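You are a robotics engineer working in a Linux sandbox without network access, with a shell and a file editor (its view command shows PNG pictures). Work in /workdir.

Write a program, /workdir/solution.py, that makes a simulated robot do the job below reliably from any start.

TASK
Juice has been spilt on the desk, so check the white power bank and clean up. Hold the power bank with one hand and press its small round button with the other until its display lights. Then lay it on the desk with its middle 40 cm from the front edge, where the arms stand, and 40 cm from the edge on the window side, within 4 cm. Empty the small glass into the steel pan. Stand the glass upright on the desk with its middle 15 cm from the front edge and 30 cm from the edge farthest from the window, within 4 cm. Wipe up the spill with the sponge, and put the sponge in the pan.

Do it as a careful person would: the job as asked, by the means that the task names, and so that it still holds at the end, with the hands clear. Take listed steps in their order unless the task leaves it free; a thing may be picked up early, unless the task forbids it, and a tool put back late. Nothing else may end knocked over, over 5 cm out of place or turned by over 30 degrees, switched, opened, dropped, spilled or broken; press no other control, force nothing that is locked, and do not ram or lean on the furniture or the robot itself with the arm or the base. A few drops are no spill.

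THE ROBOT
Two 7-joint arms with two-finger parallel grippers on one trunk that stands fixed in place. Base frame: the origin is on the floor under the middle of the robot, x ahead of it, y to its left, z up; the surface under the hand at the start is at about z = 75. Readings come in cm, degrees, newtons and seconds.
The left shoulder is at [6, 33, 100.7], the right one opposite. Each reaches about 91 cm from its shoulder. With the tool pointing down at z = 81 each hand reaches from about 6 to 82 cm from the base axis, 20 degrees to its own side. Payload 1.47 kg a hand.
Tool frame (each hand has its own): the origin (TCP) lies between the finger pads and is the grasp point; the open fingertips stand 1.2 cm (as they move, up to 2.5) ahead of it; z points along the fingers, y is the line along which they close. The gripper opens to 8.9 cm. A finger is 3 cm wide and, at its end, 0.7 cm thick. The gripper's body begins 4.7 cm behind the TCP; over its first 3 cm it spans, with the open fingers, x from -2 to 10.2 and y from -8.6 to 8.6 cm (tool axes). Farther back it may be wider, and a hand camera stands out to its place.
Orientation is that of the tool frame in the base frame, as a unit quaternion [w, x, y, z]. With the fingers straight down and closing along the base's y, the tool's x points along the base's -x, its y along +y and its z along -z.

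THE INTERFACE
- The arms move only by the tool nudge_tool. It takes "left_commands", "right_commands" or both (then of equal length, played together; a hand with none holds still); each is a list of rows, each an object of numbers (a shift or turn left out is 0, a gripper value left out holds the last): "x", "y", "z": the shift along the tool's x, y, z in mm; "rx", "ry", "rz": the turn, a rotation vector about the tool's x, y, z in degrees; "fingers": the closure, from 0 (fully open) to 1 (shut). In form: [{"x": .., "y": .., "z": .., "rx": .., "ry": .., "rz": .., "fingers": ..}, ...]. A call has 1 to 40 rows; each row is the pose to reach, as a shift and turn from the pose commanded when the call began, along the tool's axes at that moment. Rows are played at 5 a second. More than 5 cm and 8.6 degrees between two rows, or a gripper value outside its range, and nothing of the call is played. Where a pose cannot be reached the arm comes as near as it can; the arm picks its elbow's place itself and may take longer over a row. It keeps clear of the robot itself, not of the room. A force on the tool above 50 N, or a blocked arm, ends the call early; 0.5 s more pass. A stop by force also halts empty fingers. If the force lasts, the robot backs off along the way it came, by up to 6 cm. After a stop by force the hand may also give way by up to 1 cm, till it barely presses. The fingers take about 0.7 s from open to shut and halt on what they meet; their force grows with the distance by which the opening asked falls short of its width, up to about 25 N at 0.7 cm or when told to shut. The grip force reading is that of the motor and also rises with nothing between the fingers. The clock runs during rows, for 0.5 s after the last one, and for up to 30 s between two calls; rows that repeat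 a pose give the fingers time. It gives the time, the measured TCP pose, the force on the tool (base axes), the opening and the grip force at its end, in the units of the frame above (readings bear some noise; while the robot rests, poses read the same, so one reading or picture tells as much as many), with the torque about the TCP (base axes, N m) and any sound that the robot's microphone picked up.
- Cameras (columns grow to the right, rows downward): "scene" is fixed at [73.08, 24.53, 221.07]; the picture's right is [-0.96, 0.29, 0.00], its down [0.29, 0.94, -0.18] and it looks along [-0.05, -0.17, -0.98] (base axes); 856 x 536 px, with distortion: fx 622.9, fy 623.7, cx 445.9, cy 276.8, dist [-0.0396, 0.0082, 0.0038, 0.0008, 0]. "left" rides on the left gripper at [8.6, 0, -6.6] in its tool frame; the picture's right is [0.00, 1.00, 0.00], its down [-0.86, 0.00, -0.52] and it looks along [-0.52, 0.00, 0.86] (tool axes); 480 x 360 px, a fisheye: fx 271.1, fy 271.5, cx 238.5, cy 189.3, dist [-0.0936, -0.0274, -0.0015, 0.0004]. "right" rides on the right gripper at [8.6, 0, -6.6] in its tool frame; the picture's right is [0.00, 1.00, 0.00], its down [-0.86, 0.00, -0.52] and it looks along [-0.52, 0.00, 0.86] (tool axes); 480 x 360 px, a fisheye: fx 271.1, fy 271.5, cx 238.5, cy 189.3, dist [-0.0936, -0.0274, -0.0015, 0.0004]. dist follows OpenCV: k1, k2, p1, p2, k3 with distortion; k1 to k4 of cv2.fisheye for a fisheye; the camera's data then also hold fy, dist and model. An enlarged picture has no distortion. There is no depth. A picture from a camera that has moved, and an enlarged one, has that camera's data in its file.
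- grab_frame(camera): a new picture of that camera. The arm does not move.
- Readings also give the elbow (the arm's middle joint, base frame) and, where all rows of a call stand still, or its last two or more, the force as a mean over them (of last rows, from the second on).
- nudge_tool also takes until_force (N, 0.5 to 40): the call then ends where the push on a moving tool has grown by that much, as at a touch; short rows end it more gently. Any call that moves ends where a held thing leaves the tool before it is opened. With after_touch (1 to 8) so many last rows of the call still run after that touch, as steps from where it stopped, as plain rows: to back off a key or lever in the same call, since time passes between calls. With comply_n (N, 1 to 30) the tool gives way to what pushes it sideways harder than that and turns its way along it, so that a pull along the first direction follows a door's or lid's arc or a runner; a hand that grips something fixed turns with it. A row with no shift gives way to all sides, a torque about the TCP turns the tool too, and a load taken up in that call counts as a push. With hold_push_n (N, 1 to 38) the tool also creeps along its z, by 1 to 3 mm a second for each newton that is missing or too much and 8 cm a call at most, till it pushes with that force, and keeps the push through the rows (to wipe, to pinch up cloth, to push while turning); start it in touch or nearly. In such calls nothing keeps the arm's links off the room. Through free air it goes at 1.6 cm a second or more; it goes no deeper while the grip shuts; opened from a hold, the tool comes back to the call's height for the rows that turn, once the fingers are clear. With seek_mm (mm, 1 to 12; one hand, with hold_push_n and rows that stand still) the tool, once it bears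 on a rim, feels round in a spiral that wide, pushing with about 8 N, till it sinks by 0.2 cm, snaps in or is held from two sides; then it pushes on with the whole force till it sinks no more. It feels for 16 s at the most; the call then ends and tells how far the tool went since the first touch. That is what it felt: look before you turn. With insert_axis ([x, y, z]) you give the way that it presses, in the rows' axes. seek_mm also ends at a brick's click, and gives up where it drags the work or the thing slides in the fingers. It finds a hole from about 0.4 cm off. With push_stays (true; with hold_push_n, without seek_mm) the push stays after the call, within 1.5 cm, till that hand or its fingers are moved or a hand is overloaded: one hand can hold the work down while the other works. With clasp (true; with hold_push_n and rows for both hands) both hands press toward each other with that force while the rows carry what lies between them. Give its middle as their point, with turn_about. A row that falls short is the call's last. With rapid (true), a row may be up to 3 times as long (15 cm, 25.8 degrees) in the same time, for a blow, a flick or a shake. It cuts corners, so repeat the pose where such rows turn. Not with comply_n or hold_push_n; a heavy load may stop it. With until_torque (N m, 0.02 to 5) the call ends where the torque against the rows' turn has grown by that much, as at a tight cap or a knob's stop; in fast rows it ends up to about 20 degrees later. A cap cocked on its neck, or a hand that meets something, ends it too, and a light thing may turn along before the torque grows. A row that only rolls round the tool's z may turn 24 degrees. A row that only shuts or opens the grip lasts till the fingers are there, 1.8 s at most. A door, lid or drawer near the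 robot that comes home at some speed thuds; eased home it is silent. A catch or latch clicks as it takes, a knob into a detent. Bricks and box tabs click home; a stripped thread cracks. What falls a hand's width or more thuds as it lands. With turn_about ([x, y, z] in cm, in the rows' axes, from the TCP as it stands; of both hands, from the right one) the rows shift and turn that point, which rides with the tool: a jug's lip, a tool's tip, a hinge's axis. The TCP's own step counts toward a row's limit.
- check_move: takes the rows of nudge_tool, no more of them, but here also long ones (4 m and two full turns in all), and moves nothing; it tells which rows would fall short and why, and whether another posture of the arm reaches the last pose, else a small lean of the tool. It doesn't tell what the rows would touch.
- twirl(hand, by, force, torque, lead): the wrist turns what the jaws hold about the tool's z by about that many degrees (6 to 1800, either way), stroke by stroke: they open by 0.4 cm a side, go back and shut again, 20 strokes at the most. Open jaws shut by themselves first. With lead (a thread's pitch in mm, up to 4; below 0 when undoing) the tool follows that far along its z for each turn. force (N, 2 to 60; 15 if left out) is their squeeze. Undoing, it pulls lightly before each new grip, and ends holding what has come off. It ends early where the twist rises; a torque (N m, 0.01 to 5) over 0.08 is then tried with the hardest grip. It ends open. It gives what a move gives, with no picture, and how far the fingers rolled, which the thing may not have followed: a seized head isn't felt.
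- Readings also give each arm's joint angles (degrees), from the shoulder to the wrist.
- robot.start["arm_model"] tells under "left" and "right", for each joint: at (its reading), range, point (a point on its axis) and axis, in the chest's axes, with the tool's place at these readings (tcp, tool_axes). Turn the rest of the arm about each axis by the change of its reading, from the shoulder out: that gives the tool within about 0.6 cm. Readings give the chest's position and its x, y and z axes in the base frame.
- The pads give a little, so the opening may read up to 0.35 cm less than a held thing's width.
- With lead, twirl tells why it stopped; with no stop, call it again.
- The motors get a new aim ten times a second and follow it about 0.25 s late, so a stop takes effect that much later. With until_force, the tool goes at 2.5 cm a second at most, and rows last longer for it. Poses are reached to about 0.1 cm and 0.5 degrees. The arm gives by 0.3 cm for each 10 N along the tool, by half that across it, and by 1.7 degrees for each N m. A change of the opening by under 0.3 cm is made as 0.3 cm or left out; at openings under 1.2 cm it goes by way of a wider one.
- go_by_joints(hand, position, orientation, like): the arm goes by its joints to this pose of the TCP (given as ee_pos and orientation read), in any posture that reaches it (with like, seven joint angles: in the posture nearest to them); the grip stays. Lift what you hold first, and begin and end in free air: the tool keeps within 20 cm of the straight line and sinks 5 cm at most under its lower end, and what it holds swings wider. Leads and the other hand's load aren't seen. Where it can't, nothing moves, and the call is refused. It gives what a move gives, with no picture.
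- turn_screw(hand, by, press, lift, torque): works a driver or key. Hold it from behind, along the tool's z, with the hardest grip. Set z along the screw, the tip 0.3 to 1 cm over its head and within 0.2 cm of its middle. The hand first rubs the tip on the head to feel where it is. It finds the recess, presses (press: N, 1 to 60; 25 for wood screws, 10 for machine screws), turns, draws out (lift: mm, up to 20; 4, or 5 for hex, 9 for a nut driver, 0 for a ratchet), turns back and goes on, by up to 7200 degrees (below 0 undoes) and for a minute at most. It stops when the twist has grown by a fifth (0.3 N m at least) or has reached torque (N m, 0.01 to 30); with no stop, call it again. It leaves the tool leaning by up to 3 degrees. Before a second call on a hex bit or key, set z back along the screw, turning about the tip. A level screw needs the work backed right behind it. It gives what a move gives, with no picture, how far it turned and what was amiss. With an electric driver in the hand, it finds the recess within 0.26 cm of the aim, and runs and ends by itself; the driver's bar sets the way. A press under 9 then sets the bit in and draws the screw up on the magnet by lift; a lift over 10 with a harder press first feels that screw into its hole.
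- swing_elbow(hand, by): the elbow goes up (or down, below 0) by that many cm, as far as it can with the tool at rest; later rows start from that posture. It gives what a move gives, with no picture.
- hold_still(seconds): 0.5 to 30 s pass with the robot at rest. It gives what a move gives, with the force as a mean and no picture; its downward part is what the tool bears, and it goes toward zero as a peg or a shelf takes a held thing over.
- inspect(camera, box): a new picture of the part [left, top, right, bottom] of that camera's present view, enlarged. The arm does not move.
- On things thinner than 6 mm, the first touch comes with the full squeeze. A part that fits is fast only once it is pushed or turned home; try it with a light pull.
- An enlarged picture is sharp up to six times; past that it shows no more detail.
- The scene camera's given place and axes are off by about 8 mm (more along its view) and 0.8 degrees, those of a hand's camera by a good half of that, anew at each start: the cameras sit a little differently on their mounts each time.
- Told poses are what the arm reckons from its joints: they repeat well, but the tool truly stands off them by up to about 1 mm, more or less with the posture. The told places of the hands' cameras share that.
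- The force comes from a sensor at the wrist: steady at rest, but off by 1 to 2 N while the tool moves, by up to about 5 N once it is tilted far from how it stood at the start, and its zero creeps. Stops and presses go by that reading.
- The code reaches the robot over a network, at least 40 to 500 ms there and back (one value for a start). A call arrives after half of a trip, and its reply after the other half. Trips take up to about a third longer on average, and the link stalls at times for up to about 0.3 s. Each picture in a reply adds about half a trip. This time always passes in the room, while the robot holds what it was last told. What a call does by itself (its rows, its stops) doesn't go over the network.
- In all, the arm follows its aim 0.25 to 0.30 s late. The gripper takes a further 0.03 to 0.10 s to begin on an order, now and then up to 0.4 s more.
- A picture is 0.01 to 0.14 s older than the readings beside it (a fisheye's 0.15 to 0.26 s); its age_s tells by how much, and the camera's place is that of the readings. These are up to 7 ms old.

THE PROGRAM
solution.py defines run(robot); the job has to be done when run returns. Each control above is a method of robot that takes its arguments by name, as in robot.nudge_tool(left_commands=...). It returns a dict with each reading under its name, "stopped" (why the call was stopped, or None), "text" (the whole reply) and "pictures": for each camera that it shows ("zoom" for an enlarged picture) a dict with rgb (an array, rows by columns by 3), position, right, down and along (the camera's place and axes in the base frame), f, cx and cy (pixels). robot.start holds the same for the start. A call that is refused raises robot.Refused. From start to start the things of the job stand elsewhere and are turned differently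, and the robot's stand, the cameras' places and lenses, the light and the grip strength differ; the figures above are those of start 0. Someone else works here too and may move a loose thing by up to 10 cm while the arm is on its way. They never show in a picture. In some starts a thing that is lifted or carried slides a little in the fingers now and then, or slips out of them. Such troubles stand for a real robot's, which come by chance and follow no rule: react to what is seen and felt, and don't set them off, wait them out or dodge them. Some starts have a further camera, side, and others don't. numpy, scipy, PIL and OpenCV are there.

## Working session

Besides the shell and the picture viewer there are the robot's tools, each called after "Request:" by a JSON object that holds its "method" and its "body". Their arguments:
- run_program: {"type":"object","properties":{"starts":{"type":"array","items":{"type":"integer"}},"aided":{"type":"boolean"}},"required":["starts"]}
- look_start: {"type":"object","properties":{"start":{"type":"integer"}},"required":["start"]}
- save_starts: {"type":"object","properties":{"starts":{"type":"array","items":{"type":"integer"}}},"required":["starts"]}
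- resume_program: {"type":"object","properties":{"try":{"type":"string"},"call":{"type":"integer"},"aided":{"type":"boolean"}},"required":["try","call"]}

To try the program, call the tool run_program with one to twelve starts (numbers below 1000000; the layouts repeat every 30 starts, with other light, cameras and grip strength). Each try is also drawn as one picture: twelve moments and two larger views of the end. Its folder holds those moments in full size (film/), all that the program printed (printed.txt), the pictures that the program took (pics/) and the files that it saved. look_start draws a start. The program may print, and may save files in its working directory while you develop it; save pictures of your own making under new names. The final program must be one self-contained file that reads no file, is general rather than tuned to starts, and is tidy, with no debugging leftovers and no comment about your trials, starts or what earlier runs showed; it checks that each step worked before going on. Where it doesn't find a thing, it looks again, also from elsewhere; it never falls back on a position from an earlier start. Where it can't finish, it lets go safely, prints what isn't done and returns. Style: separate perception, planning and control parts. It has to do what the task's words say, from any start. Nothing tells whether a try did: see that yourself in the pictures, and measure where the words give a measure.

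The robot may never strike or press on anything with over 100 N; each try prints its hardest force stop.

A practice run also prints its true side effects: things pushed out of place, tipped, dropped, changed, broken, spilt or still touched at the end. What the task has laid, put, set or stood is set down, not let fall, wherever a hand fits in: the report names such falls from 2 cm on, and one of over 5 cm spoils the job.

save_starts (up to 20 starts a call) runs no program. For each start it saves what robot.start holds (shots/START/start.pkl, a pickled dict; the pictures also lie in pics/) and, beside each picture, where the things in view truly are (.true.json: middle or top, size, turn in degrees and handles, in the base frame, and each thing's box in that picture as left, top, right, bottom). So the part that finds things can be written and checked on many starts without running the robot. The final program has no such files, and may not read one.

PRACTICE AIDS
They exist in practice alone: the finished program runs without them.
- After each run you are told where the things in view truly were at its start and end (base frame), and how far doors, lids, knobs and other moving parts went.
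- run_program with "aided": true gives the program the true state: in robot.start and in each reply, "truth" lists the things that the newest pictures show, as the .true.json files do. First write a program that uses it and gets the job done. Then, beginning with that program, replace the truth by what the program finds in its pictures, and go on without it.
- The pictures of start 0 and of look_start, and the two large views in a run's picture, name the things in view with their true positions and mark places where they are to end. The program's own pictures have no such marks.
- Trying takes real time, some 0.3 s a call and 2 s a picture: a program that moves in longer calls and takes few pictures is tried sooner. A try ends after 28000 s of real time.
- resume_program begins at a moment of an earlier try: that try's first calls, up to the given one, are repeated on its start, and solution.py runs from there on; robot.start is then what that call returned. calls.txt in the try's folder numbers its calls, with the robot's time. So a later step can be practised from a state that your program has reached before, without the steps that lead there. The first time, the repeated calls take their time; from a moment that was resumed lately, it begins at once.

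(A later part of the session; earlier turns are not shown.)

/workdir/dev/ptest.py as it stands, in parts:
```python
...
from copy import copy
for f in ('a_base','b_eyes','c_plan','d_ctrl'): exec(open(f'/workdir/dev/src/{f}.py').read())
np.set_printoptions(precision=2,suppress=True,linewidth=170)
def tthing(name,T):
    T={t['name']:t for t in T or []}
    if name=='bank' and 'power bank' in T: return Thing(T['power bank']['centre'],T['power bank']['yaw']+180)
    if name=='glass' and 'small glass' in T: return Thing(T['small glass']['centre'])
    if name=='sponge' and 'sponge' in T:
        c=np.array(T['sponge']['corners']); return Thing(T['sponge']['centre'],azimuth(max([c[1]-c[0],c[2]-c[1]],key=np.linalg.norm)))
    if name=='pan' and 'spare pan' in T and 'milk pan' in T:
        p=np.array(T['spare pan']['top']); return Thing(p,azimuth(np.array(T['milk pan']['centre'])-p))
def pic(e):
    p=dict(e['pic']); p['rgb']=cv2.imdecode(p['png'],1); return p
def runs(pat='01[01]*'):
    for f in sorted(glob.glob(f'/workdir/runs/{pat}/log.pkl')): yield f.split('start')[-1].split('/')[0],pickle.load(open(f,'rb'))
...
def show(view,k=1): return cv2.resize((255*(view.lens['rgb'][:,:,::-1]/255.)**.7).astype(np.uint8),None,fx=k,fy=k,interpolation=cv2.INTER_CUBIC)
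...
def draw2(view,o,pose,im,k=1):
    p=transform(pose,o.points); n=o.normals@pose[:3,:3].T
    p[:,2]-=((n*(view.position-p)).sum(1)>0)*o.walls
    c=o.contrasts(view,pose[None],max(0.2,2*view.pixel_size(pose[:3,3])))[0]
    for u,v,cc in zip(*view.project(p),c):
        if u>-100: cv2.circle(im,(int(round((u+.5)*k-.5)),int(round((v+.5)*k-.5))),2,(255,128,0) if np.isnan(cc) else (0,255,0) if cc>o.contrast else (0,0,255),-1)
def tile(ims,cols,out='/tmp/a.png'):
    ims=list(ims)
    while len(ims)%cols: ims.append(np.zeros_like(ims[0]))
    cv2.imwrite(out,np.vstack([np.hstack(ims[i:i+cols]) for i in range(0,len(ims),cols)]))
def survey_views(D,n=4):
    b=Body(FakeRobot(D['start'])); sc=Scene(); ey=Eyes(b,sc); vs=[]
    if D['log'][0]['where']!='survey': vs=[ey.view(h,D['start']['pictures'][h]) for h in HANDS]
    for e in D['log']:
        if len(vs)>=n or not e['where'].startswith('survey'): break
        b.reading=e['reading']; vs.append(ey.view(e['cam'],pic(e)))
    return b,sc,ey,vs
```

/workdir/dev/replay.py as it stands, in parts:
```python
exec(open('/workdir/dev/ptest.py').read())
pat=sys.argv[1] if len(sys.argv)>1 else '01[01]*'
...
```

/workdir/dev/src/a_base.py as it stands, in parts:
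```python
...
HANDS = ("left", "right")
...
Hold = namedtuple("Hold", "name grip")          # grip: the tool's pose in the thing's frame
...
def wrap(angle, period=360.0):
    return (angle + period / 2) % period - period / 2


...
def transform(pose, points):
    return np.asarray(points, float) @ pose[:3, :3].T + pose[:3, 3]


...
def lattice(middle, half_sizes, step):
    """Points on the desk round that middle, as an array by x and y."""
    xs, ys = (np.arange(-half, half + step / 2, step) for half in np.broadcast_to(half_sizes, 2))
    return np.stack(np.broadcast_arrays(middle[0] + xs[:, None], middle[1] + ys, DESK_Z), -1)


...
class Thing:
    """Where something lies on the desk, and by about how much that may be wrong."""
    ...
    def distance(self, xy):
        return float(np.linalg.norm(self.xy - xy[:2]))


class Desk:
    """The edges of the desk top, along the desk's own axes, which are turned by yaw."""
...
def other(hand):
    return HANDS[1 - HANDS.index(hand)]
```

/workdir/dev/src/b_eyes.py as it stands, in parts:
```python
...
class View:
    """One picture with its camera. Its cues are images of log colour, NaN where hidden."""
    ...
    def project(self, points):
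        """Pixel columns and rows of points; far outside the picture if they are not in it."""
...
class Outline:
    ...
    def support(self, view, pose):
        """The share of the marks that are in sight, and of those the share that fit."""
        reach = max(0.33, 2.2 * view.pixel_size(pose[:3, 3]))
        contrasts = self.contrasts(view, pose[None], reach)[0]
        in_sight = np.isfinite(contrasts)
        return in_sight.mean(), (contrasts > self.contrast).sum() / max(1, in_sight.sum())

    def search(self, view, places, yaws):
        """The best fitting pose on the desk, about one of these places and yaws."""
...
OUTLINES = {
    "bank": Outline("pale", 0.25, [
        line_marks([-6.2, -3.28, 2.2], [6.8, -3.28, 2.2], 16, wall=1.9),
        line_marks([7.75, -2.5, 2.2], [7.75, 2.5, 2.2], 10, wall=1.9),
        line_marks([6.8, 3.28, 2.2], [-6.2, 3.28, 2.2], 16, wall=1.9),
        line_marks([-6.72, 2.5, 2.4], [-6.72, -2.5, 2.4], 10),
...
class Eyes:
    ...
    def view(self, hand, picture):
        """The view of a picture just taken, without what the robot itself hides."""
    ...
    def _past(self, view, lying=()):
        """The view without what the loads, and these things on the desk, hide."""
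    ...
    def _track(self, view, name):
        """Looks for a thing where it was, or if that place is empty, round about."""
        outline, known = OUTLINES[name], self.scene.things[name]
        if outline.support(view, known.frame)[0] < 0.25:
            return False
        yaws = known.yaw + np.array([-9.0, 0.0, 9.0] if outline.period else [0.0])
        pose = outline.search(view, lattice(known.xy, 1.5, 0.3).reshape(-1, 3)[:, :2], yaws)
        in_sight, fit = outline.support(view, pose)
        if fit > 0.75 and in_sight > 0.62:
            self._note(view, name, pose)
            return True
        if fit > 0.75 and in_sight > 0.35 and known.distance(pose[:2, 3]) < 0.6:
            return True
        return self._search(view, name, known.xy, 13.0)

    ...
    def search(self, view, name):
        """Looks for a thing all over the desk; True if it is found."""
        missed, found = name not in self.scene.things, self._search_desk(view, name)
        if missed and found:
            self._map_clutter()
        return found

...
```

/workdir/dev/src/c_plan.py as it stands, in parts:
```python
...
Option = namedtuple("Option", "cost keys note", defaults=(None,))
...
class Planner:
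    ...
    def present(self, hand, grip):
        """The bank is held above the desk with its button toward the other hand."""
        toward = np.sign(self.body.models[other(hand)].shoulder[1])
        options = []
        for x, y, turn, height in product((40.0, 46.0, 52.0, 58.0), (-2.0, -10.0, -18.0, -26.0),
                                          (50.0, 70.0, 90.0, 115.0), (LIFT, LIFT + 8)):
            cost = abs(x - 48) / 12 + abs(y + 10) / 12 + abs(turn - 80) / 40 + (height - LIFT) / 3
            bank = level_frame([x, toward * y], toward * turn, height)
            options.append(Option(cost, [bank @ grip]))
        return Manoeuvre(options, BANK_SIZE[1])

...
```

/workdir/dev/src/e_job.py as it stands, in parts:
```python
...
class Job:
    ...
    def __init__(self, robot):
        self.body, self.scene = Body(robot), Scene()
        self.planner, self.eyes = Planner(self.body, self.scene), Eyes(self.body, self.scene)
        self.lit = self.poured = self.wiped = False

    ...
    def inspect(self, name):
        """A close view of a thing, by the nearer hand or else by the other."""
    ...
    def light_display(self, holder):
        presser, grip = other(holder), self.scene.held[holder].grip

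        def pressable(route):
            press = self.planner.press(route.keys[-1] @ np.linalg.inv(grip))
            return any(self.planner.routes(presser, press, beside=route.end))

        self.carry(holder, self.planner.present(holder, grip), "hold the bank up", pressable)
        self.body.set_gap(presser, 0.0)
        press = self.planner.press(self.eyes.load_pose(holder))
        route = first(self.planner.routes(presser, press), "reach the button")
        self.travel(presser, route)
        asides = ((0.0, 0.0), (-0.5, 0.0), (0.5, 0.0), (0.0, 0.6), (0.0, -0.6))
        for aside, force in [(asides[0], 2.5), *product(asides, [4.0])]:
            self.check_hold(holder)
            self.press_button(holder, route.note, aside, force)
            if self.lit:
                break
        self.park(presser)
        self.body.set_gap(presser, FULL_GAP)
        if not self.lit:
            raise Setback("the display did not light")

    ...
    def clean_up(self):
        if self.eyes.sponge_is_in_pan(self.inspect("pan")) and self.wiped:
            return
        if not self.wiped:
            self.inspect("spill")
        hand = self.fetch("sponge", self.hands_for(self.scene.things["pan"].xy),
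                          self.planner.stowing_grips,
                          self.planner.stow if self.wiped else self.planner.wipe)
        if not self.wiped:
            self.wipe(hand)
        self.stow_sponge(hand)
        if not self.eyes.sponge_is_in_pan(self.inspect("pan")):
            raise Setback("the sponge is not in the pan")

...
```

```bash
cd /workdir/dev; cat > /tmp/t_v.py <<'E'
exec(open('/workdir/dev/ptest.py').read())
ims=[]
for s,D in runs('014*'):
    L=[e for e in D['log'] if e['where'].endswith('press_button')]
    e=L[-1]; v=View(pic(e)); t=tthing('bank',e['truth']); z=[x for x in e['truth'] if x['name']=='power bank'][0]['centre'][2]-76.2
    u,w=v.project(transform(t.frame,[[5.5,0,2.4+z]])); u,w=int(u[0]),int(w[0]); im=np.pad(show(v),((150,150),(150,150),(0,0)))[w+150-100:w+150+100,u+150-120:u+150+120].copy()
    cv2.putText(im,f'{s} n={len(L)//2}',(3,15),0,.5,(0,255,0),1); ims.append(im)
tile(ims,6)
E
python3 /tmp/t_v.py; cd ../runs; grep -n "bring_to_pan\|recover" 014_start50/trace.txt | cut -c1-210 | head -40; grep "stow_sponge" 014_start33/trace.txt | cut -c1-220
```

```text
62:64 empty_glass>pour>bring_to_pan>carry nudge l t 134.6 [44.53, 17.55, 89.73] F [-0.2, 0.3, -1.5] gap 5.49 27.7 q [90, 28, -34, 132, 114, -48, -34] 
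63:65 empty_glass>pour>bring_to_pan>carry nudge l t 136.9 [50.5, 1.74, 89.96] F [-0.2, -0.3, -1.5] gap 5.49 27.7 q [92, 34, -35, 121, 97, -35, -36] 
64:66 empty_glass>pour>bring_to_pan PIC left 14
106:112 clean_up>stow_sponge>bring_to_pan>carry nudge l t 254.5 [50.53, 9.71, 93.63] F [0.1, 0.1, 0.0] gap 4.36 6.6 q [36, 8, -9, 113, 1, 60, -1] 
107:113 clean_up>stow_sponge>bring_to_pan>carry nudge l t 255.6 [50.53, 9.75, 91.81] F [0.2, -0.4, -0.4] gap 4.36 6.4 q [36, 9, -9, 114, 2, 57, -1] 
108:114 clean_up>stow_sponge>bring_to_pan PIC left 22
109:115 recover nudge l t 257.5 [50.51, 9.78, 92.85] F [0.1, 0.1, -0.2] gap 4.36 7.3 q [36, 8, -9, 114, 2, 58, -1] 
110:117 recover>lay>carry nudge l t 261.1 [60.69, 19.08, 92.79] F [0.3, -0.2, 0.2] gap 4.36 6.5 q [33, 21, -22, 98, 9, 63, 31] 
111:118 recover>lay>carry nudge l t 263.4 [62.76, 20.97, 82.29] F [0.3, -0.3, -0.2] gap 4.36 6.9 q [30, 32, -21, 100, 14, 51, 36] 
112:119 recover>lay nudge l t 269.5 [62.81, 20.9, 78.88] F [-0.3, -0.3, 1.6] gap 4.36 7.2 q [29, 36, -20, 100, 15, 47, 35] stopped in row 26 (left hand): the force on the tool changed by as much as was asked; t
113:120 recover>lay>let_go nudge l t 272.3 [62.71, 20.91, 78.75] F [0.2, 0.0, 0.2] gap 8.88 0.1 q [29, 36, -19, 100, 15, 47, 35] 
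114:121 recover>lay>let_go nudge l t 275.0 [62.7, 20.94, 87.83] F [0.5, -0.1, 0.0] gap 8.88 0.1 q [30, 28, -21, 97, 11, 58, 38] 
115:122 recover>park>travel go_by l t 277.6 [32.99, 33.06, 108.05] F [0.2, -0.1, 0.1] gap 8.88 0.1 q [0, -41, 0, 133, 0, 88, 0] 
129:137 clean_up>stow_sponge>bring_to_pan>carry nudge l t 307.0 [56.84, 15.74, 91.72] F [-0.1, -0.1, -0.5] gap 4.36 6.9 q [14, 16, 6, 106, -2, 59, 23] 
130:138 clean_up>stow_sponge>bring_to_pan>carry nudge l t 309.2 [50.82, 10.48, 91.83] F [-0.1, 0.1, -0.2] gap 4.36 6.7 q [16, 9, 12, 115, -2, 57, 1] 
131:139 clean_up>stow_sponge>bring_to_pan PIC left 27
148:156 recover>park>travel go_by l t 350.2 [33.06, 32.94, 107.97] F [0.2, -0.3, -0.1] gap 7.96 0.0 q [0, -41, 0, 133, 0, 88, 0] 
114 clean_up>stow_sponge>bring_to_pan>carry nudge l t 285.7 [68.34, 5.74, 97.14] F [-1.3, 1.0, -0.9] gap 4.41 5.0 q [29, 21, -6, 104, 4, 21, -5] 
115 clean_up>stow_sponge>bring_to_pan>carry nudge l t 288.6 [80.81, 9.74, 91.76] F [-1.8, 1.4, -1.8] gap 4.41 5.2 q [19, 43, -1, 88, 9, -1, -8] 
116 clean_up>stow_sponge>bring_to_pan PIC left 22
117 clean_up>stow_sponge nudge l t 291.4 [88.45, 7.41, 88.84] F [-1.9, 1.2, -1.4] gap 4.41 5.0 q [19, 65, -4, 53, 8, 12, -5] 
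118 clean_up>stow_sponge nudge l t 299.6 [88.41, 7.35, 80.79] F [-1.5, 1.0, -1.0] gap 4.41 5.4 q [19, 75, -3, 48, 8, 6, -4] stopped in row 36 (left hand): the force on the tool changed by as much as was asked; the 
119 clean_up>stow_sponge nudge l t 303.3 [88.45, 7.36, 80.92] F [-0.2, 0.5, 1.1] gap 6.81 0.2 q [19, 75, -3, 48, 8, 7, -4] 
120 clean_up>stow_sponge nudge l t 305.2 [88.38, 7.38, 81.78] F [-1.9, 1.6, -1.7] gap 6.81 0.0 q [19, 73, -3, 50, 8, 7, -4] 
121 clean_up>stow_sponge>let_go nudge l t 308.2 [88.39, 7.39, 81.8] F [-1.8, 1.2, -1.8] gap 8.01 0.0 q [19, 73, -3, 50, 8, 7, -4] 
122 clean_up>stow_sponge>let_go nudge l t 311.1 [88.42, 7.39, 90.79] F [-1.9, 1.0, -2.0] gap 8.01 0.2 q [20, 63, -4, 54, 7, 13, -4] 
```

View /tmp/a.png

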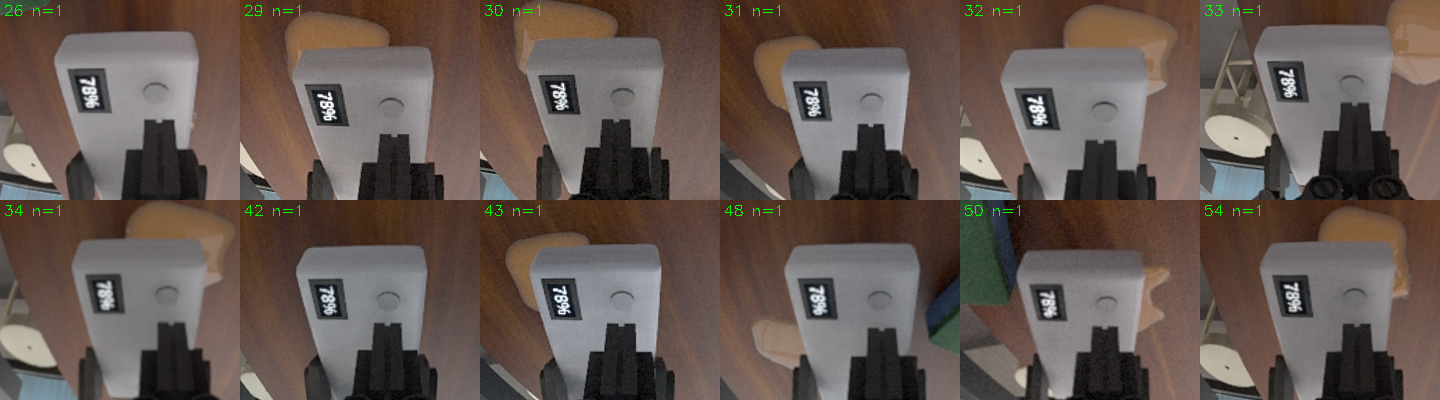

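```bash
cd /workdir/dev; cat > /tmp/t_v.py <<'E'
exec(open('/workdir/dev/ptest.py').read())
ims=[]; o=OUTLINES['pan']
for s,D in runs('01[234]*'):
    b,sc,ey,vs=survey_views(D,4); top=[t for t in D['start']['truth'] if t['name']=='repair desk'][0]['top']; sc.desk=Desk(top[0]-43.2,top[1]-60,top[1]+60)
    for i,e in enumerate(D['log']):
        if not e['where'].endswith('bring_to_pan'): continue
        b.reading=e['reading']
        for h in HANDS: sc.held[h]=e['held'][h] and Hold(*e['held'][h])
        sc.things={n:Thing(*t,doubt=.4) for n,t in e['things'].items()}; known=sc.things['pan']; t=tthing('pan',e['truth']) or known
        v=ey._past(ey.view(e['cam'],pic(e)))
        pose=o.search(v,lattice(t.xy,1.5,.3).reshape(-1,3)[:,:2],[0.]); sup=o.support(v,pose)
        print(s,i,e['where'][:8],'sight %.2f fit %.2f'%sup,'known-true %.1f'%known.distance(t.xy),'found-true %.1f'%t.distance(pose[:2,3]),'found-known %.1f'%known.distance(pose[:2,3]),ey._track(v,'pan'))
        if s=='50' and i>20 or sup[1]<.8:
            im=show(v,1.5); draw2(v,o,pose,im,1.5); ims.append(im)
tile(ims[:6],2)
E
python3 /tmp/t_v.py
```

```text
5 14 empty_gl sight 0.64 fit 0.90 known-true 0.2 found-true 0.3 found-known 0.1 True
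5 22 clean_up sight 0.62 fit 0.87 known-true 0.2 found-true 0.1 found-known 0.1 True
6 14 empty_gl sight 0.66 fit 0.97 known-true 0.1 found-true 0.1 found-known 0.2 True
6 22 clean_up sight 0.62 fit 0.89 known-true 0.1 found-true 0.1 found-known 0.0 True
7 14 empty_gl sight 0.62 fit 0.82 known-true 0.2 found-true 0.2 found-known 0.1 True
7 22 clean_up sight 0.69 fit 0.86 known-true 0.2 found-true 0.3 found-known 0.1 True
10 14 empty_gl sight 0.66 fit 0.95 known-true 0.1 found-true 0.2 found-known 0.2 True
10 22 clean_up sight 0.70 fit 0.95 known-true 0.1 found-true 0.2 found-known 0.1 True
11 14 empty_gl sight 0.66 fit 0.93 known-true 0.3 found-true 0.1 found-known 0.2 True
11 22 clean_up sight 0.48 fit 1.00 known-true 0.2 found-true 0.1 found-known 0.1 True
14 14 empty_gl sight 0.64 fit 0.87 known-true 0.2 found-true 0.2 found-known 0.0 True
14 22 clean_up sight 0.69 fit 0.88 known-true 0.1 found-true 0.1 found-known 0.1 True
15 14 empty_gl sight 0.57 fit 0.94 known-true 0.4 found-true 0.4 found-known 0.1 True
15 22 clean_up sight 0.61 fit 0.92 known-true 0.2 found-true 0.2 found-known 0.2 True
19 14 empty_gl sight 0.61 fit 0.95 known-true 0.2 found-true 0.3 found-known 0.1 True
19 22 clean_up sight 0.51 fit 0.90 known-true 0.2 found-true 0.1 found-known 0.1 True
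20 21 empty_gl sight 0.62 fit 0.84 known-true 0.1 found-true 0.2 found-known 0.2 True
20 29 clean_up sight 0.46 fit 0.89 known-true 0.3 found-true 0.1 found-known 0.4 True
22 17 empty_gl sight 0.64 fit 0.95 known-true 0.1 found-true 0.1 found-known 0.1 True
22 25 clean_up sight 0.54 fit 0.91 known-true 0.0 found-true 0.2 found-known 0.1 True
25 14 empty_gl sight 0.64 fit 0.87 known-true 0.2 found-true 0.1 found-known 0.1 True
25 22 clean_up sight 0.70 fit 0.86 known-true 0.1 found-true 0.1 found-known 0.0 True
8 14 empty_gl sight 0.66 fit 0.95 known-true 0.2 found-true 0.2 found-known 0.0 True
8 22 clean_up sight 0.52 fit 0.91 known-true 0.1 found-true 0.0 found-known 0.1 True
9 25 empty_gl sight 0.62 fit 1.00 known-true 0.2 found-true 0.1 found-known 0.2 True
9 33 clean_up sight 0.72 fit 1.00 known-true 0.1 found-true 0.2 found-known 0.1 True
26 14 empty_gl sight 0.62 fit 0.95 known-true 0.1 found-true 0.2 found-known 0.2 True
26 22 clean_up sight 0.62 fit 0.95 known-true 0.0 found-true 0.3 found-known 0.3 True
29 20 empty_gl sight 0.64 fit 1.00 known-true 0.1 found-true 0.1 found-known 0.2 True
29 28 clean_up sight 0.70 fit 0.95 known-true 0.1 found-true 0.1 found-known 0.1 True
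30 14 empty_gl sight 0.64 fit 1.00 known-true 0.2 found-true 0.3 found-known 0.1 True
30 22 clean_up sight 0.52 fit 0.94 known-true 0.1 found-true 0.2 found-known 0.1 True
31 20 empty_gl sight 0.66 fit 0.93 known-true 0.1 found-true 0.2 found-known 0.1 True
31 28 clean_up sight 0.69 fit 0.90 known-true 0.1 found-true 0.2 found-known 0.1 True
32 14 empty_gl sight 0.67 fit 0.95 known-true 0.1 found-true 0.2 found-known 0.1 True
32 22 clean_up sight 0.52 fit 1.00 known-true 0.1 found-true 0.2 found-known 0.1 True
33 14 empty_gl sight 0.62 fit 1.00 known-true 0.2 found-true 0.3 found-known 0.1 True
33 22 clean_up sight 0.56 fit 0.94 known-true 0.2 found-true 0.3 found-known 0.1 True
34 14 empty_gl sight 0.66 fit 1.00 known-true 0.3 found-true 0.7 found-known 0.4 True
34 22 clean_up sight 0.57 fit 0.94 known-true 0.2 found-true 0.5 found-known 0.3 True
42 14 empty_gl sight 0.62 fit 0.87 known-true 0.2 found-true 0.2 found-known 0.3 True
42 22 clean_up sight 0.70 fit 0.86 known-true 0.2 found-true 0.1 found-known 0.1 True
43 14 empty_gl sight 0.64 fit 0.92 known-true 0.1 found-true 0.2 found-known 0.1 True
43 22 clean_up sight 0.52 fit 0.91 known-true 0.1 found-true 0.2 found-known 0.1 True
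48 14 empty_gl sight 0.64 fit 0.82 known-true 0.2 found-true 0.2 found-known 0.2 True
48 22 clean_up sight 0.64 fit 0.82 known-true 0.2 found-true 0.2 found-known 0.0 True
50 14 empty_gl sight 0.66 fit 0.88 known-true 0.2 found-true 0.3 found-known 0.3 True
50 22 clean_up sight 0.57 fit 0.89 known-true 0.6 found-true 0.2 found-known 0.6 False
50 27 clean_up sight 0.61 fit 0.86 known-true 0.3 found-true 0.2 found-known 0.4 True
54 14 empty_gl sight 0.64 fit 0.95 known-true 0.1 found-true 0.2 found-known 0.2 True
54 22 clean_up sight 0.64 fit 0.95 known-true 0.1 found-true 0.1 found-known 0.0 True
```

View /tmp/a.png

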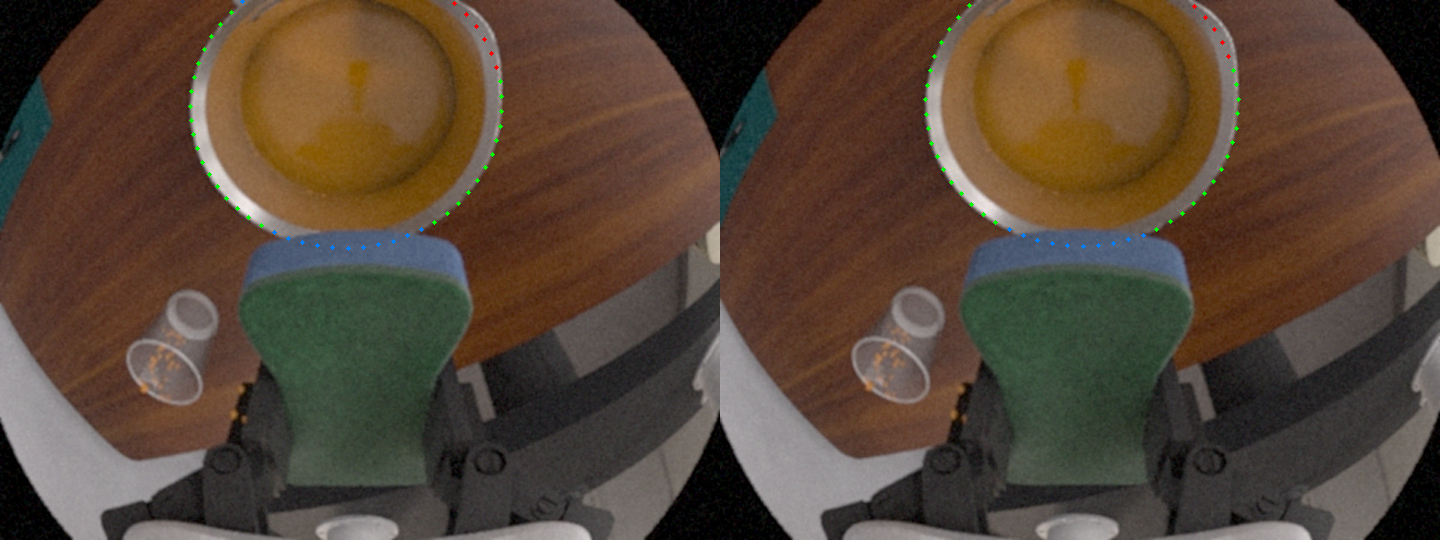

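```bash
cd /workdir/dev; python3 - <<'P'
def sub(f,a,b,n=1):
    s=open(f'src/{f}.py').read(); assert s.count(a)==n,(f,a,s.count(a)); open(f'src/{f}.py','w').write(s.replace(a,b))
sub('b_eyes','        if fit > 0.75 and in_sight > 0.62:\n','        if fit > 0.75 and in_sight > (0.62 if outline.period else 0.45):\n')
sub('c_plan','''        """The bank is held above the desk with its button toward the other hand."""
        toward = np.sign(self.body.models[other(hand)].shoulder[1])
        options = []
''','''        """The bank is held above dry desk with its button toward the other hand."""
        toward = np.sign(self.body.models[other(hand)].shoulder[1])
        spill, options = self.scene.things.get("spill"), []
''')
sub('c_plan','''            options.append(Option(cost, [bank @ grip]))
''','''            if spill:
                cost += max(0.0, 2.0 - self._distance("bank", bank, spill.xy) / 3.5)
            options.append(Option(cost, [bank @ grip]))
''')
P
cat > /tmp/t_mv.py <<'E'
exec(open('/workdir/dev/ptest.py').read())
for s,D in runs('01[01234]*'):
    last={n:(tthing(n,D['start']['truth']),False) for n in OUTLINES}; out=[]
    for i,e in enumerate(D['log']):
        held=[h[0] for h in e['held'].values() if h]
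        for n in OUTLINES:
            t=tthing(n,e['truth'])
            if n in held: last[n]=(t,True); continue
            if t:
                if last[n][0] and not last[n][1] and t.distance(last[n][0].xy)>1.5: out.append(f"{n} {t.distance(last[n][0].xy):.0f}cm/{wrap(t.yaw-last[n][0].yaw):.0f}deg @{i} {e['where']}")
                last[n]=(t,False)
    if out: print(s,out)
E
python3 /tmp/t_mv.py; cd ../runs; grep -B2 -A3 "held thing" 01[34]*/trace.txt | cut -c1-230 | head -60
```

```text
0 ['pan 6cm/-3deg @7 check_bank>light_display>press_button']
17 ['bank 9cm/-3deg @4 check_bank>fetch>take>look']
20 ['bank 7cm/0deg @6 check_bank>fetch>take', 'glass 9cm/0deg @17 empty_glass>inspect>locate>look_at']
9 ['bank 22cm/-2deg @20 check_bank>settle>inspect>locate>look_at']
29 ['bank 6cm/3deg @6 check_bank>fetch>take']
31 ['bank 7cm/20deg @10 check_bank>fetch>locate>look_at']
013_start22/trace.txt-19 check_bank>fetch>take nudge r t 30.1 [41.73, -27.06, 77.69] F [-0.7, -0.7, 0.8] gap 8.87 0.1 q [-3, 10, 0, 141, 36, 46, 37] 
013_start22/trace.txt-20 check_bank>fetch>take nudge r t 32.8 [41.76, -27.08, 77.71] F [-1.9, -0.7, 4.9] gap 6.61 23.6 q [-3, 10, 0, 141, 36, 46, 37] 
013_start22/trace.txt:21 check_bank>fetch>take nudge r t 34.8 [41.74, -27.03, 81.64] F [-0.9, -0.4, 0.8] gap 0.52 3.5 q [-3, 4, 0, 141, 33, 52, 42] stopped in row 5 (right hand): the held thing left the tool; the commanded pose is
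013_start22/trace.txt-22 recover>let_go nudge r t 38.9 [41.75, -27.05, 81.65] F [-0.9, -0.5, 0.9] gap 8.87 0.0 q [-3, 4, 0, 141, 33, 52, 42] 
013_start22/trace.txt-23 recover>let_go nudge r t 41.4 [41.75, -27.04, 90.69] F [-0.8, -0.7, 0.7] gap 8.87 0.1 q [-4, -7, -1, 136, 27, 66, 50] 
013_start22/trace.txt-24 recover>park>travel go_by r t 43.2 [32.97, -33.0, 108.04] F [0.7, 0.1, 0.4] gap 8.87 0.0 q [0, -41, 0, 133, 0, 88, 0] 
--
013_start9/trace.txt-19 check_bank>fetch>take nudge r t 31.6 [56.91, -26.45, 77.7] F [-0.1, -0.4, 0.3] gap 8.88 0.0 q [17, 31, 0, 108, -32, 55, -48] 
013_start9/trace.txt-20 check_bank>fetch>take nudge r t 34.1 [56.91, -26.44, 77.69] F [-0.4, 0.3, 0.8] gap 6.6 28.0 q [17, 31, 0, 108, -32, 55, -47] 
013_start9/trace.txt:21 check_bank>fetch>take nudge r t 35.8 [56.91, -26.42, 81.71] F [-0.2, -0.3, -0.2] gap 3.53 2.9 q [17, 27, 1, 108, -31, 60, -50] stopped in row 5 (right hand): the held thing left the tool; the commanded pose
013_start9/trace.txt-22 recover>let_go nudge r t 38.8 [56.92, -26.42, 81.72] F [-0.1, -0.5, 0.0] gap 8.88 0.2 q [17, 27, 1, 108, -31, 60, -50] 
013_start9/trace.txt-23 recover>let_go nudge r t 41.3 [56.87, -26.4, 90.73] F [0.0, -0.2, 0.0] gap 8.88 0.1 q [17, 19, 2, 104, -28, 71, -56] 
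013_start9/trace.txt-24 recover>park>travel go_by r t 43.4 [33.0, -32.99, 108.06] F [0.1, 0.0, 0.4] gap 8.88 0.0 q [1, -41, 0, 133, 0, 88, 0] 
--
013_start9/trace.txt-52 check_bank>light_display>park>travel go_by l t 93.5 [33.0, 33.04, 107.96] F [-0.4, 0.1, 0.2] gap 0.0 22.0 q [0, -41, 0, 133, 0, 88, 0] 
013_start9/trace.txt-53 check_bank>light_display nudge l t 95.2 [33.04, 33.02, 107.96] F [-0.2, 0.0, 0.2] gap 8.88 0.1 q [0, -41, 0, 133, 0, 88, 0] 
013_start9/trace.txt:55 check_bank>lay_at_goal>lay>carry nudge r t 97.7 [58.64, -16.64, 86.06] F [0.7, -0.3, -0.4] gap 0.0 19.4 q [19, 16, -8, 120, 44, 38, 88] stopped in row 8 (right hand): the held thing left the tool; the comma
013_start9/trace.txt-56 recover>let_go nudge r t 101.8 [58.66, -16.64, 86.09] F [0.4, 0.1, -0.4] gap 8.88 0.0 q [19, 16, -8, 120, 44, 37, 88] 
013_start9/trace.txt-57 recover>let_go nudge r t 104.3 [58.58, -16.69, 95.05] F [0.3, -0.1, -0.4] gap 8.88 0.1 q [20, 8, -10, 116, 35, 47, 98] 
013_start9/trace.txt-58 recover>park>travel go_by r t 107.2 [32.98, -33.04, 108.04] F [0.4, 0.1, 0.0] gap 8.88 0.0 q [0, -41, 0, 133, 0, 88, 0] 
--
013_start9/trace.txt-69 check_bank>settle>fetch>take nudge r t 121.0 [54.58, -12.7, 77.37] F [0.4, 0.0, 0.0] gap 8.88 0.0 q [22, 27, 0, 116, -1, 37, -54] 
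013_start9/trace.txt-70 check_bank>settle>fetch>take nudge r t 123.8 [54.56, -12.7, 77.38] F [0.8, 0.6, 1.0] gap 6.6 27.6 q [22, 27, 0, 116, 0, 37, -55] 
013_start9/trace.txt:71 check_bank>settle>fetch>take nudge r t 125.5 [54.6, -12.68, 81.39] F [0.9, 0.0, 0.3] gap 5.54 0.1 q [22, 22, 1, 115, -1, 42, -54] stopped in row 5 (right hand): the held thing left the tool; the commanded p
013_start9/trace.txt-72 recover>let_go nudge r t 128.6 [54.61, -12.68, 81.36] F [0.4, -0.3, 0.0] gap 8.84 0.1 q [22, 22, 1, 115, -1, 42, -54] 
013_start9/trace.txt-73 recover>let_go nudge r t 131.1 [54.59, -12.68, 90.41] F [0.5, -0.1, -0.5] gap 8.84 0.1 q [22, 14, 1, 110, -1, 55, -54] 
013_start9/trace.txt-74 recover>park>travel go_by r t 133.1 [32.97, -32.99, 108.02] F [0.2, 0.1, -0.2] gap 8.84 0.1 q [0, -41, 0, 133, 0, 88, 0] 
--
014_start31/trace.txt-19 check_bank>fetch>take nudge r t 32.9 [40.29, -41.73, 77.68] F [0.1, 0.0, 0.0] gap 8.87 0.1 q [-50, -1, 38, 158, 95, 15, 56] 
014_start31/trace.txt-20 check_bank>fetch>take nudge r t 35.6 [40.28, -41.72, 77.75] F [-0.1, 0.1, 0.2] gap 6.6 28.1 q [-50, -1, 38, 158, 95, 15, 56] 
014_start31/trace.txt:21 check_bank>fetch>take nudge r t 37.3 [40.28, -41.77, 81.69] F [0.0, -0.5, -0.4] gap 2.76 3.0 q [-50, -14, 36, 162, 79, 23, 75] stopped in row 5 (right hand): the held thing left the tool; the commanded pos
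014_start31/trace.txt-22 recover>let_go nudge r t 40.7 [40.26, -41.77, 81.68] F [0.1, 0.0, -0.2] gap 8.87 0.0 q [-50, -14, 36, 162, 79, 23, 75] 
014_start31/trace.txt-23 recover>let_go nudge r t 43.3 [40.21, -41.75, 90.69] F [0.1, 0.4, -0.2] gap 8.87 0.0 q [-52, -35, 31, 161, 58, 43, 97] 
014_start31/trace.txt-24 recover>park>travel go_by r t 46.2 [33.03, -32.98, 108.01] F [-0.1, -0.1, 0.2] gap 8.87 0.0 q [0, -41, 0, 133, 0, 88, 0] 
--
014_start31/trace.txt-34 check_bank>fetch>take nudge r t 62.5 [40.26, -41.76, 77.7] F [0.0, 0.3, 0.1] gap 6.63 27.6 q [-50, -1, 37, 158, 95, 15, 56] 
014_start31/trace.txt-35 check_bank>fetch>take nudge r t 64.3 [40.25, -41.75, 81.68] F [-0.3, 0.3, -3.8] gap 6.63 27.3 q [-50, -14, 36, 162, 79, 23, 75] 
014_start31/trace.txt:37 check_bank>light_display>carry nudge r t 66.9 [42.83, -28.86, 81.69] F [0.2, -0.1, -0.1] gap 0.0 22.2 q [-42, -10, 45, 157, 72, 28, 69] stopped in row 8 (right hand): the held thing left the tool; the comm
014_start31/trace.txt-38 recover>let_go nudge r t 71.1 [42.83, -28.9, 81.69] F [0.1, 0.0, -0.2] gap 8.87 0.0 q [-42, -10, 45, 157, 72, 28, 69] 
014_start31/trace.txt-39 recover>let_go nudge r t 73.7 [42.8, -28.9, 90.75] F [0.2, 0.1, -0.4] gap 8.87 0.0 q [-41, -30, 38, 155, 59, 49, 84] 
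014_start31/trace.txt-40 recover>park>travel go_by r t 76.3 [32.99, -33.01, 108.06] F [-0.1, 0.0, 0.1] gap 8.87 0.0 q [0, -41, 0, 133, 0, 88, 0] 
```

```bash
cd /workdir/dev; python3 - <<'P'
def sub(f,a,b,n=1):
    s=open(f'src/{f}.py').read(); assert s.count(a)==n,(f,a,s.count(a)); open(f'src/{f}.py','w').write(s.replace(a,b))
sub('c_plan','cost += max(0.0, 2.0 - self._distance("bank", bank, spill.xy) / 3.5)','cost += min(2.0, max(0.0, 13.0 - spill.distance(bank[:, 3])) / 3)')
sub('e_job','''        if not self.wiped:
            self.inspect("spill")
''','''        if not self.spill_seen:
            self.inspect("spill")
            self.spill_seen = True
''')
sub('e_job','self.lit = self.poured = self.wiped = False','self.lit = self.poured = self.spill_seen = self.wiped = False')
P
ls -la /workdir/dev /workdir/dev/src /workdir; ls /workdir/shots | wc -l; wc -l /workdir/dev/*.py
```

```text
/workdir:
total 120
drwxr-xr-x  8 agent agent  4096 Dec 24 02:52 .
drwxr-xr-x 22 root  root   4096 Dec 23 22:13 ..
drwxr-xr-x  2 agent agent  4096 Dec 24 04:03 __pycache__
drwxr-xr-x  3 agent agent  4096 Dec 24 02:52 dev
drwxr-xr-x  2 agent agent  4096 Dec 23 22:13 pics
drwxr-xr-x 49 agent agent  4096 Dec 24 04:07 runs
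drwxr-xr-x 32 agent agent  4096 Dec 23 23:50 shots
-rw-r--r--  1 agent agent 88817 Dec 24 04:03 solution.py
drwxr-xr-x  3 agent agent  4096 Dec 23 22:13 start0

/workdir/dev:
total 112
drwxr-xr-x 3 agent agent 4096 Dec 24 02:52 .
drwxr-xr-x 8 agent agent 4096 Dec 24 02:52 ..
-rw-r--r-- 1 agent agent 2431 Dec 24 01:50 aided_eyes.py
-rwxr-xr-x 1 agent agent  405 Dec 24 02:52 build.sh
-rw-r--r-- 1 agent agent 2032 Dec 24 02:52 devlog.py
-rw-r--r-- 1 agent agent 1166 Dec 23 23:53 e1.py
-rw-r--r-- 1 agent agent 1875 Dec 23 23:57 e2.py
-rw-r--r-- 1 agent agent 2496 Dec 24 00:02 e3.py
-rw-r--r-- 1 agent agent 2952 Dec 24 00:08 e4.py
-rw-r--r-- 1 agent agent 1587 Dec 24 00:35 e5.py
-rw-r--r-- 1 agent agent 1382 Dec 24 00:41 e6.py
-rw-r--r-- 1 agent agent  631 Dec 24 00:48 e7.py
-rw-r--r-- 1 agent agent 1932 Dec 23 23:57 kin0.py
-rw-r--r-- 1 agent agent 4019 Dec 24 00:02 lib0.py
-rw-r--r-- 1 agent agent  590 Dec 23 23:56 mont.py
-rw-r--r-- 1 agent agent 1568 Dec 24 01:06 mountT.npy
-rw-r--r-- 1 agent agent 5171 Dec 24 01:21 plantest.py
-rw-r--r-- 1 agent agent 3096 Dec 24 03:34 ptest.py
-rw-r--r-- 1 agent agent 3392 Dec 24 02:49 replay.py
-rw-r--r-- 1 agent agent  921 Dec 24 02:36 sheet.py
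drwxr-xr-x 2 agent agent 4096 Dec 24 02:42 src
-rw-r--r-- 1 agent agent  727 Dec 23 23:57 t1.py
-rw-r--r-- 1 agent agent  380 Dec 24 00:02 t2.py
-rw-r--r-- 1 agent agent 2207 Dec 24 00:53 t3.py
-rw-r--r-- 1 agent agent 2282 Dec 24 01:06 t4.py
-rw-r--r-- 1 agent agent 1032 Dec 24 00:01 util.py

/workdir/dev/src:
total 100
drwxr-xr-x 2 agent agent  4096 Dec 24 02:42 .
drwxr-xr-x 3 agent agent  4096 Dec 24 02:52 ..
-rw-r--r-- 1 agent agent 14972 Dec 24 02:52 a_base.py
-rw-r--r-- 1 agent agent 23898 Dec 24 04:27 b_eyes.py
-rw-r--r-- 1 agent agent 23802 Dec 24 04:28 c_plan.py
-rw-r--r-- 1 agent agent  5103 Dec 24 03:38 d_ctrl.py
-rw-r--r-- 1 agent agent 19237 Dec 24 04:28 e_job.py
30
   42 /workdir/dev/aided_eyes.py
   33 /workdir/dev/devlog.py
   26 /workdir/dev/e1.py
   43 /workdir/dev/e2.py
   43 /workdir/dev/e3.py
   44 /workdir/dev/e4.py
   29 /workdir/dev/e5.py
   23 /workdir/dev/e6.py
   11 /workdir/dev/e7.py
   33 /workdir/dev/kin0.py
   82 /workdir/dev/lib0.py
   10 /workdir/dev/mont.py
   76 /workdir/dev/plantest.py
   48 /workdir/dev/ptest.py
   44 /workdir/dev/replay.py
   12 /workdir/dev/sheet.py
    9 /workdir/dev/t1.py
    9 /workdir/dev/t2.py
   36 /workdir/dev/t3.py
   34 /workdir/dev/t4.py
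   15 /workdir/dev/util.py
  702 total
```

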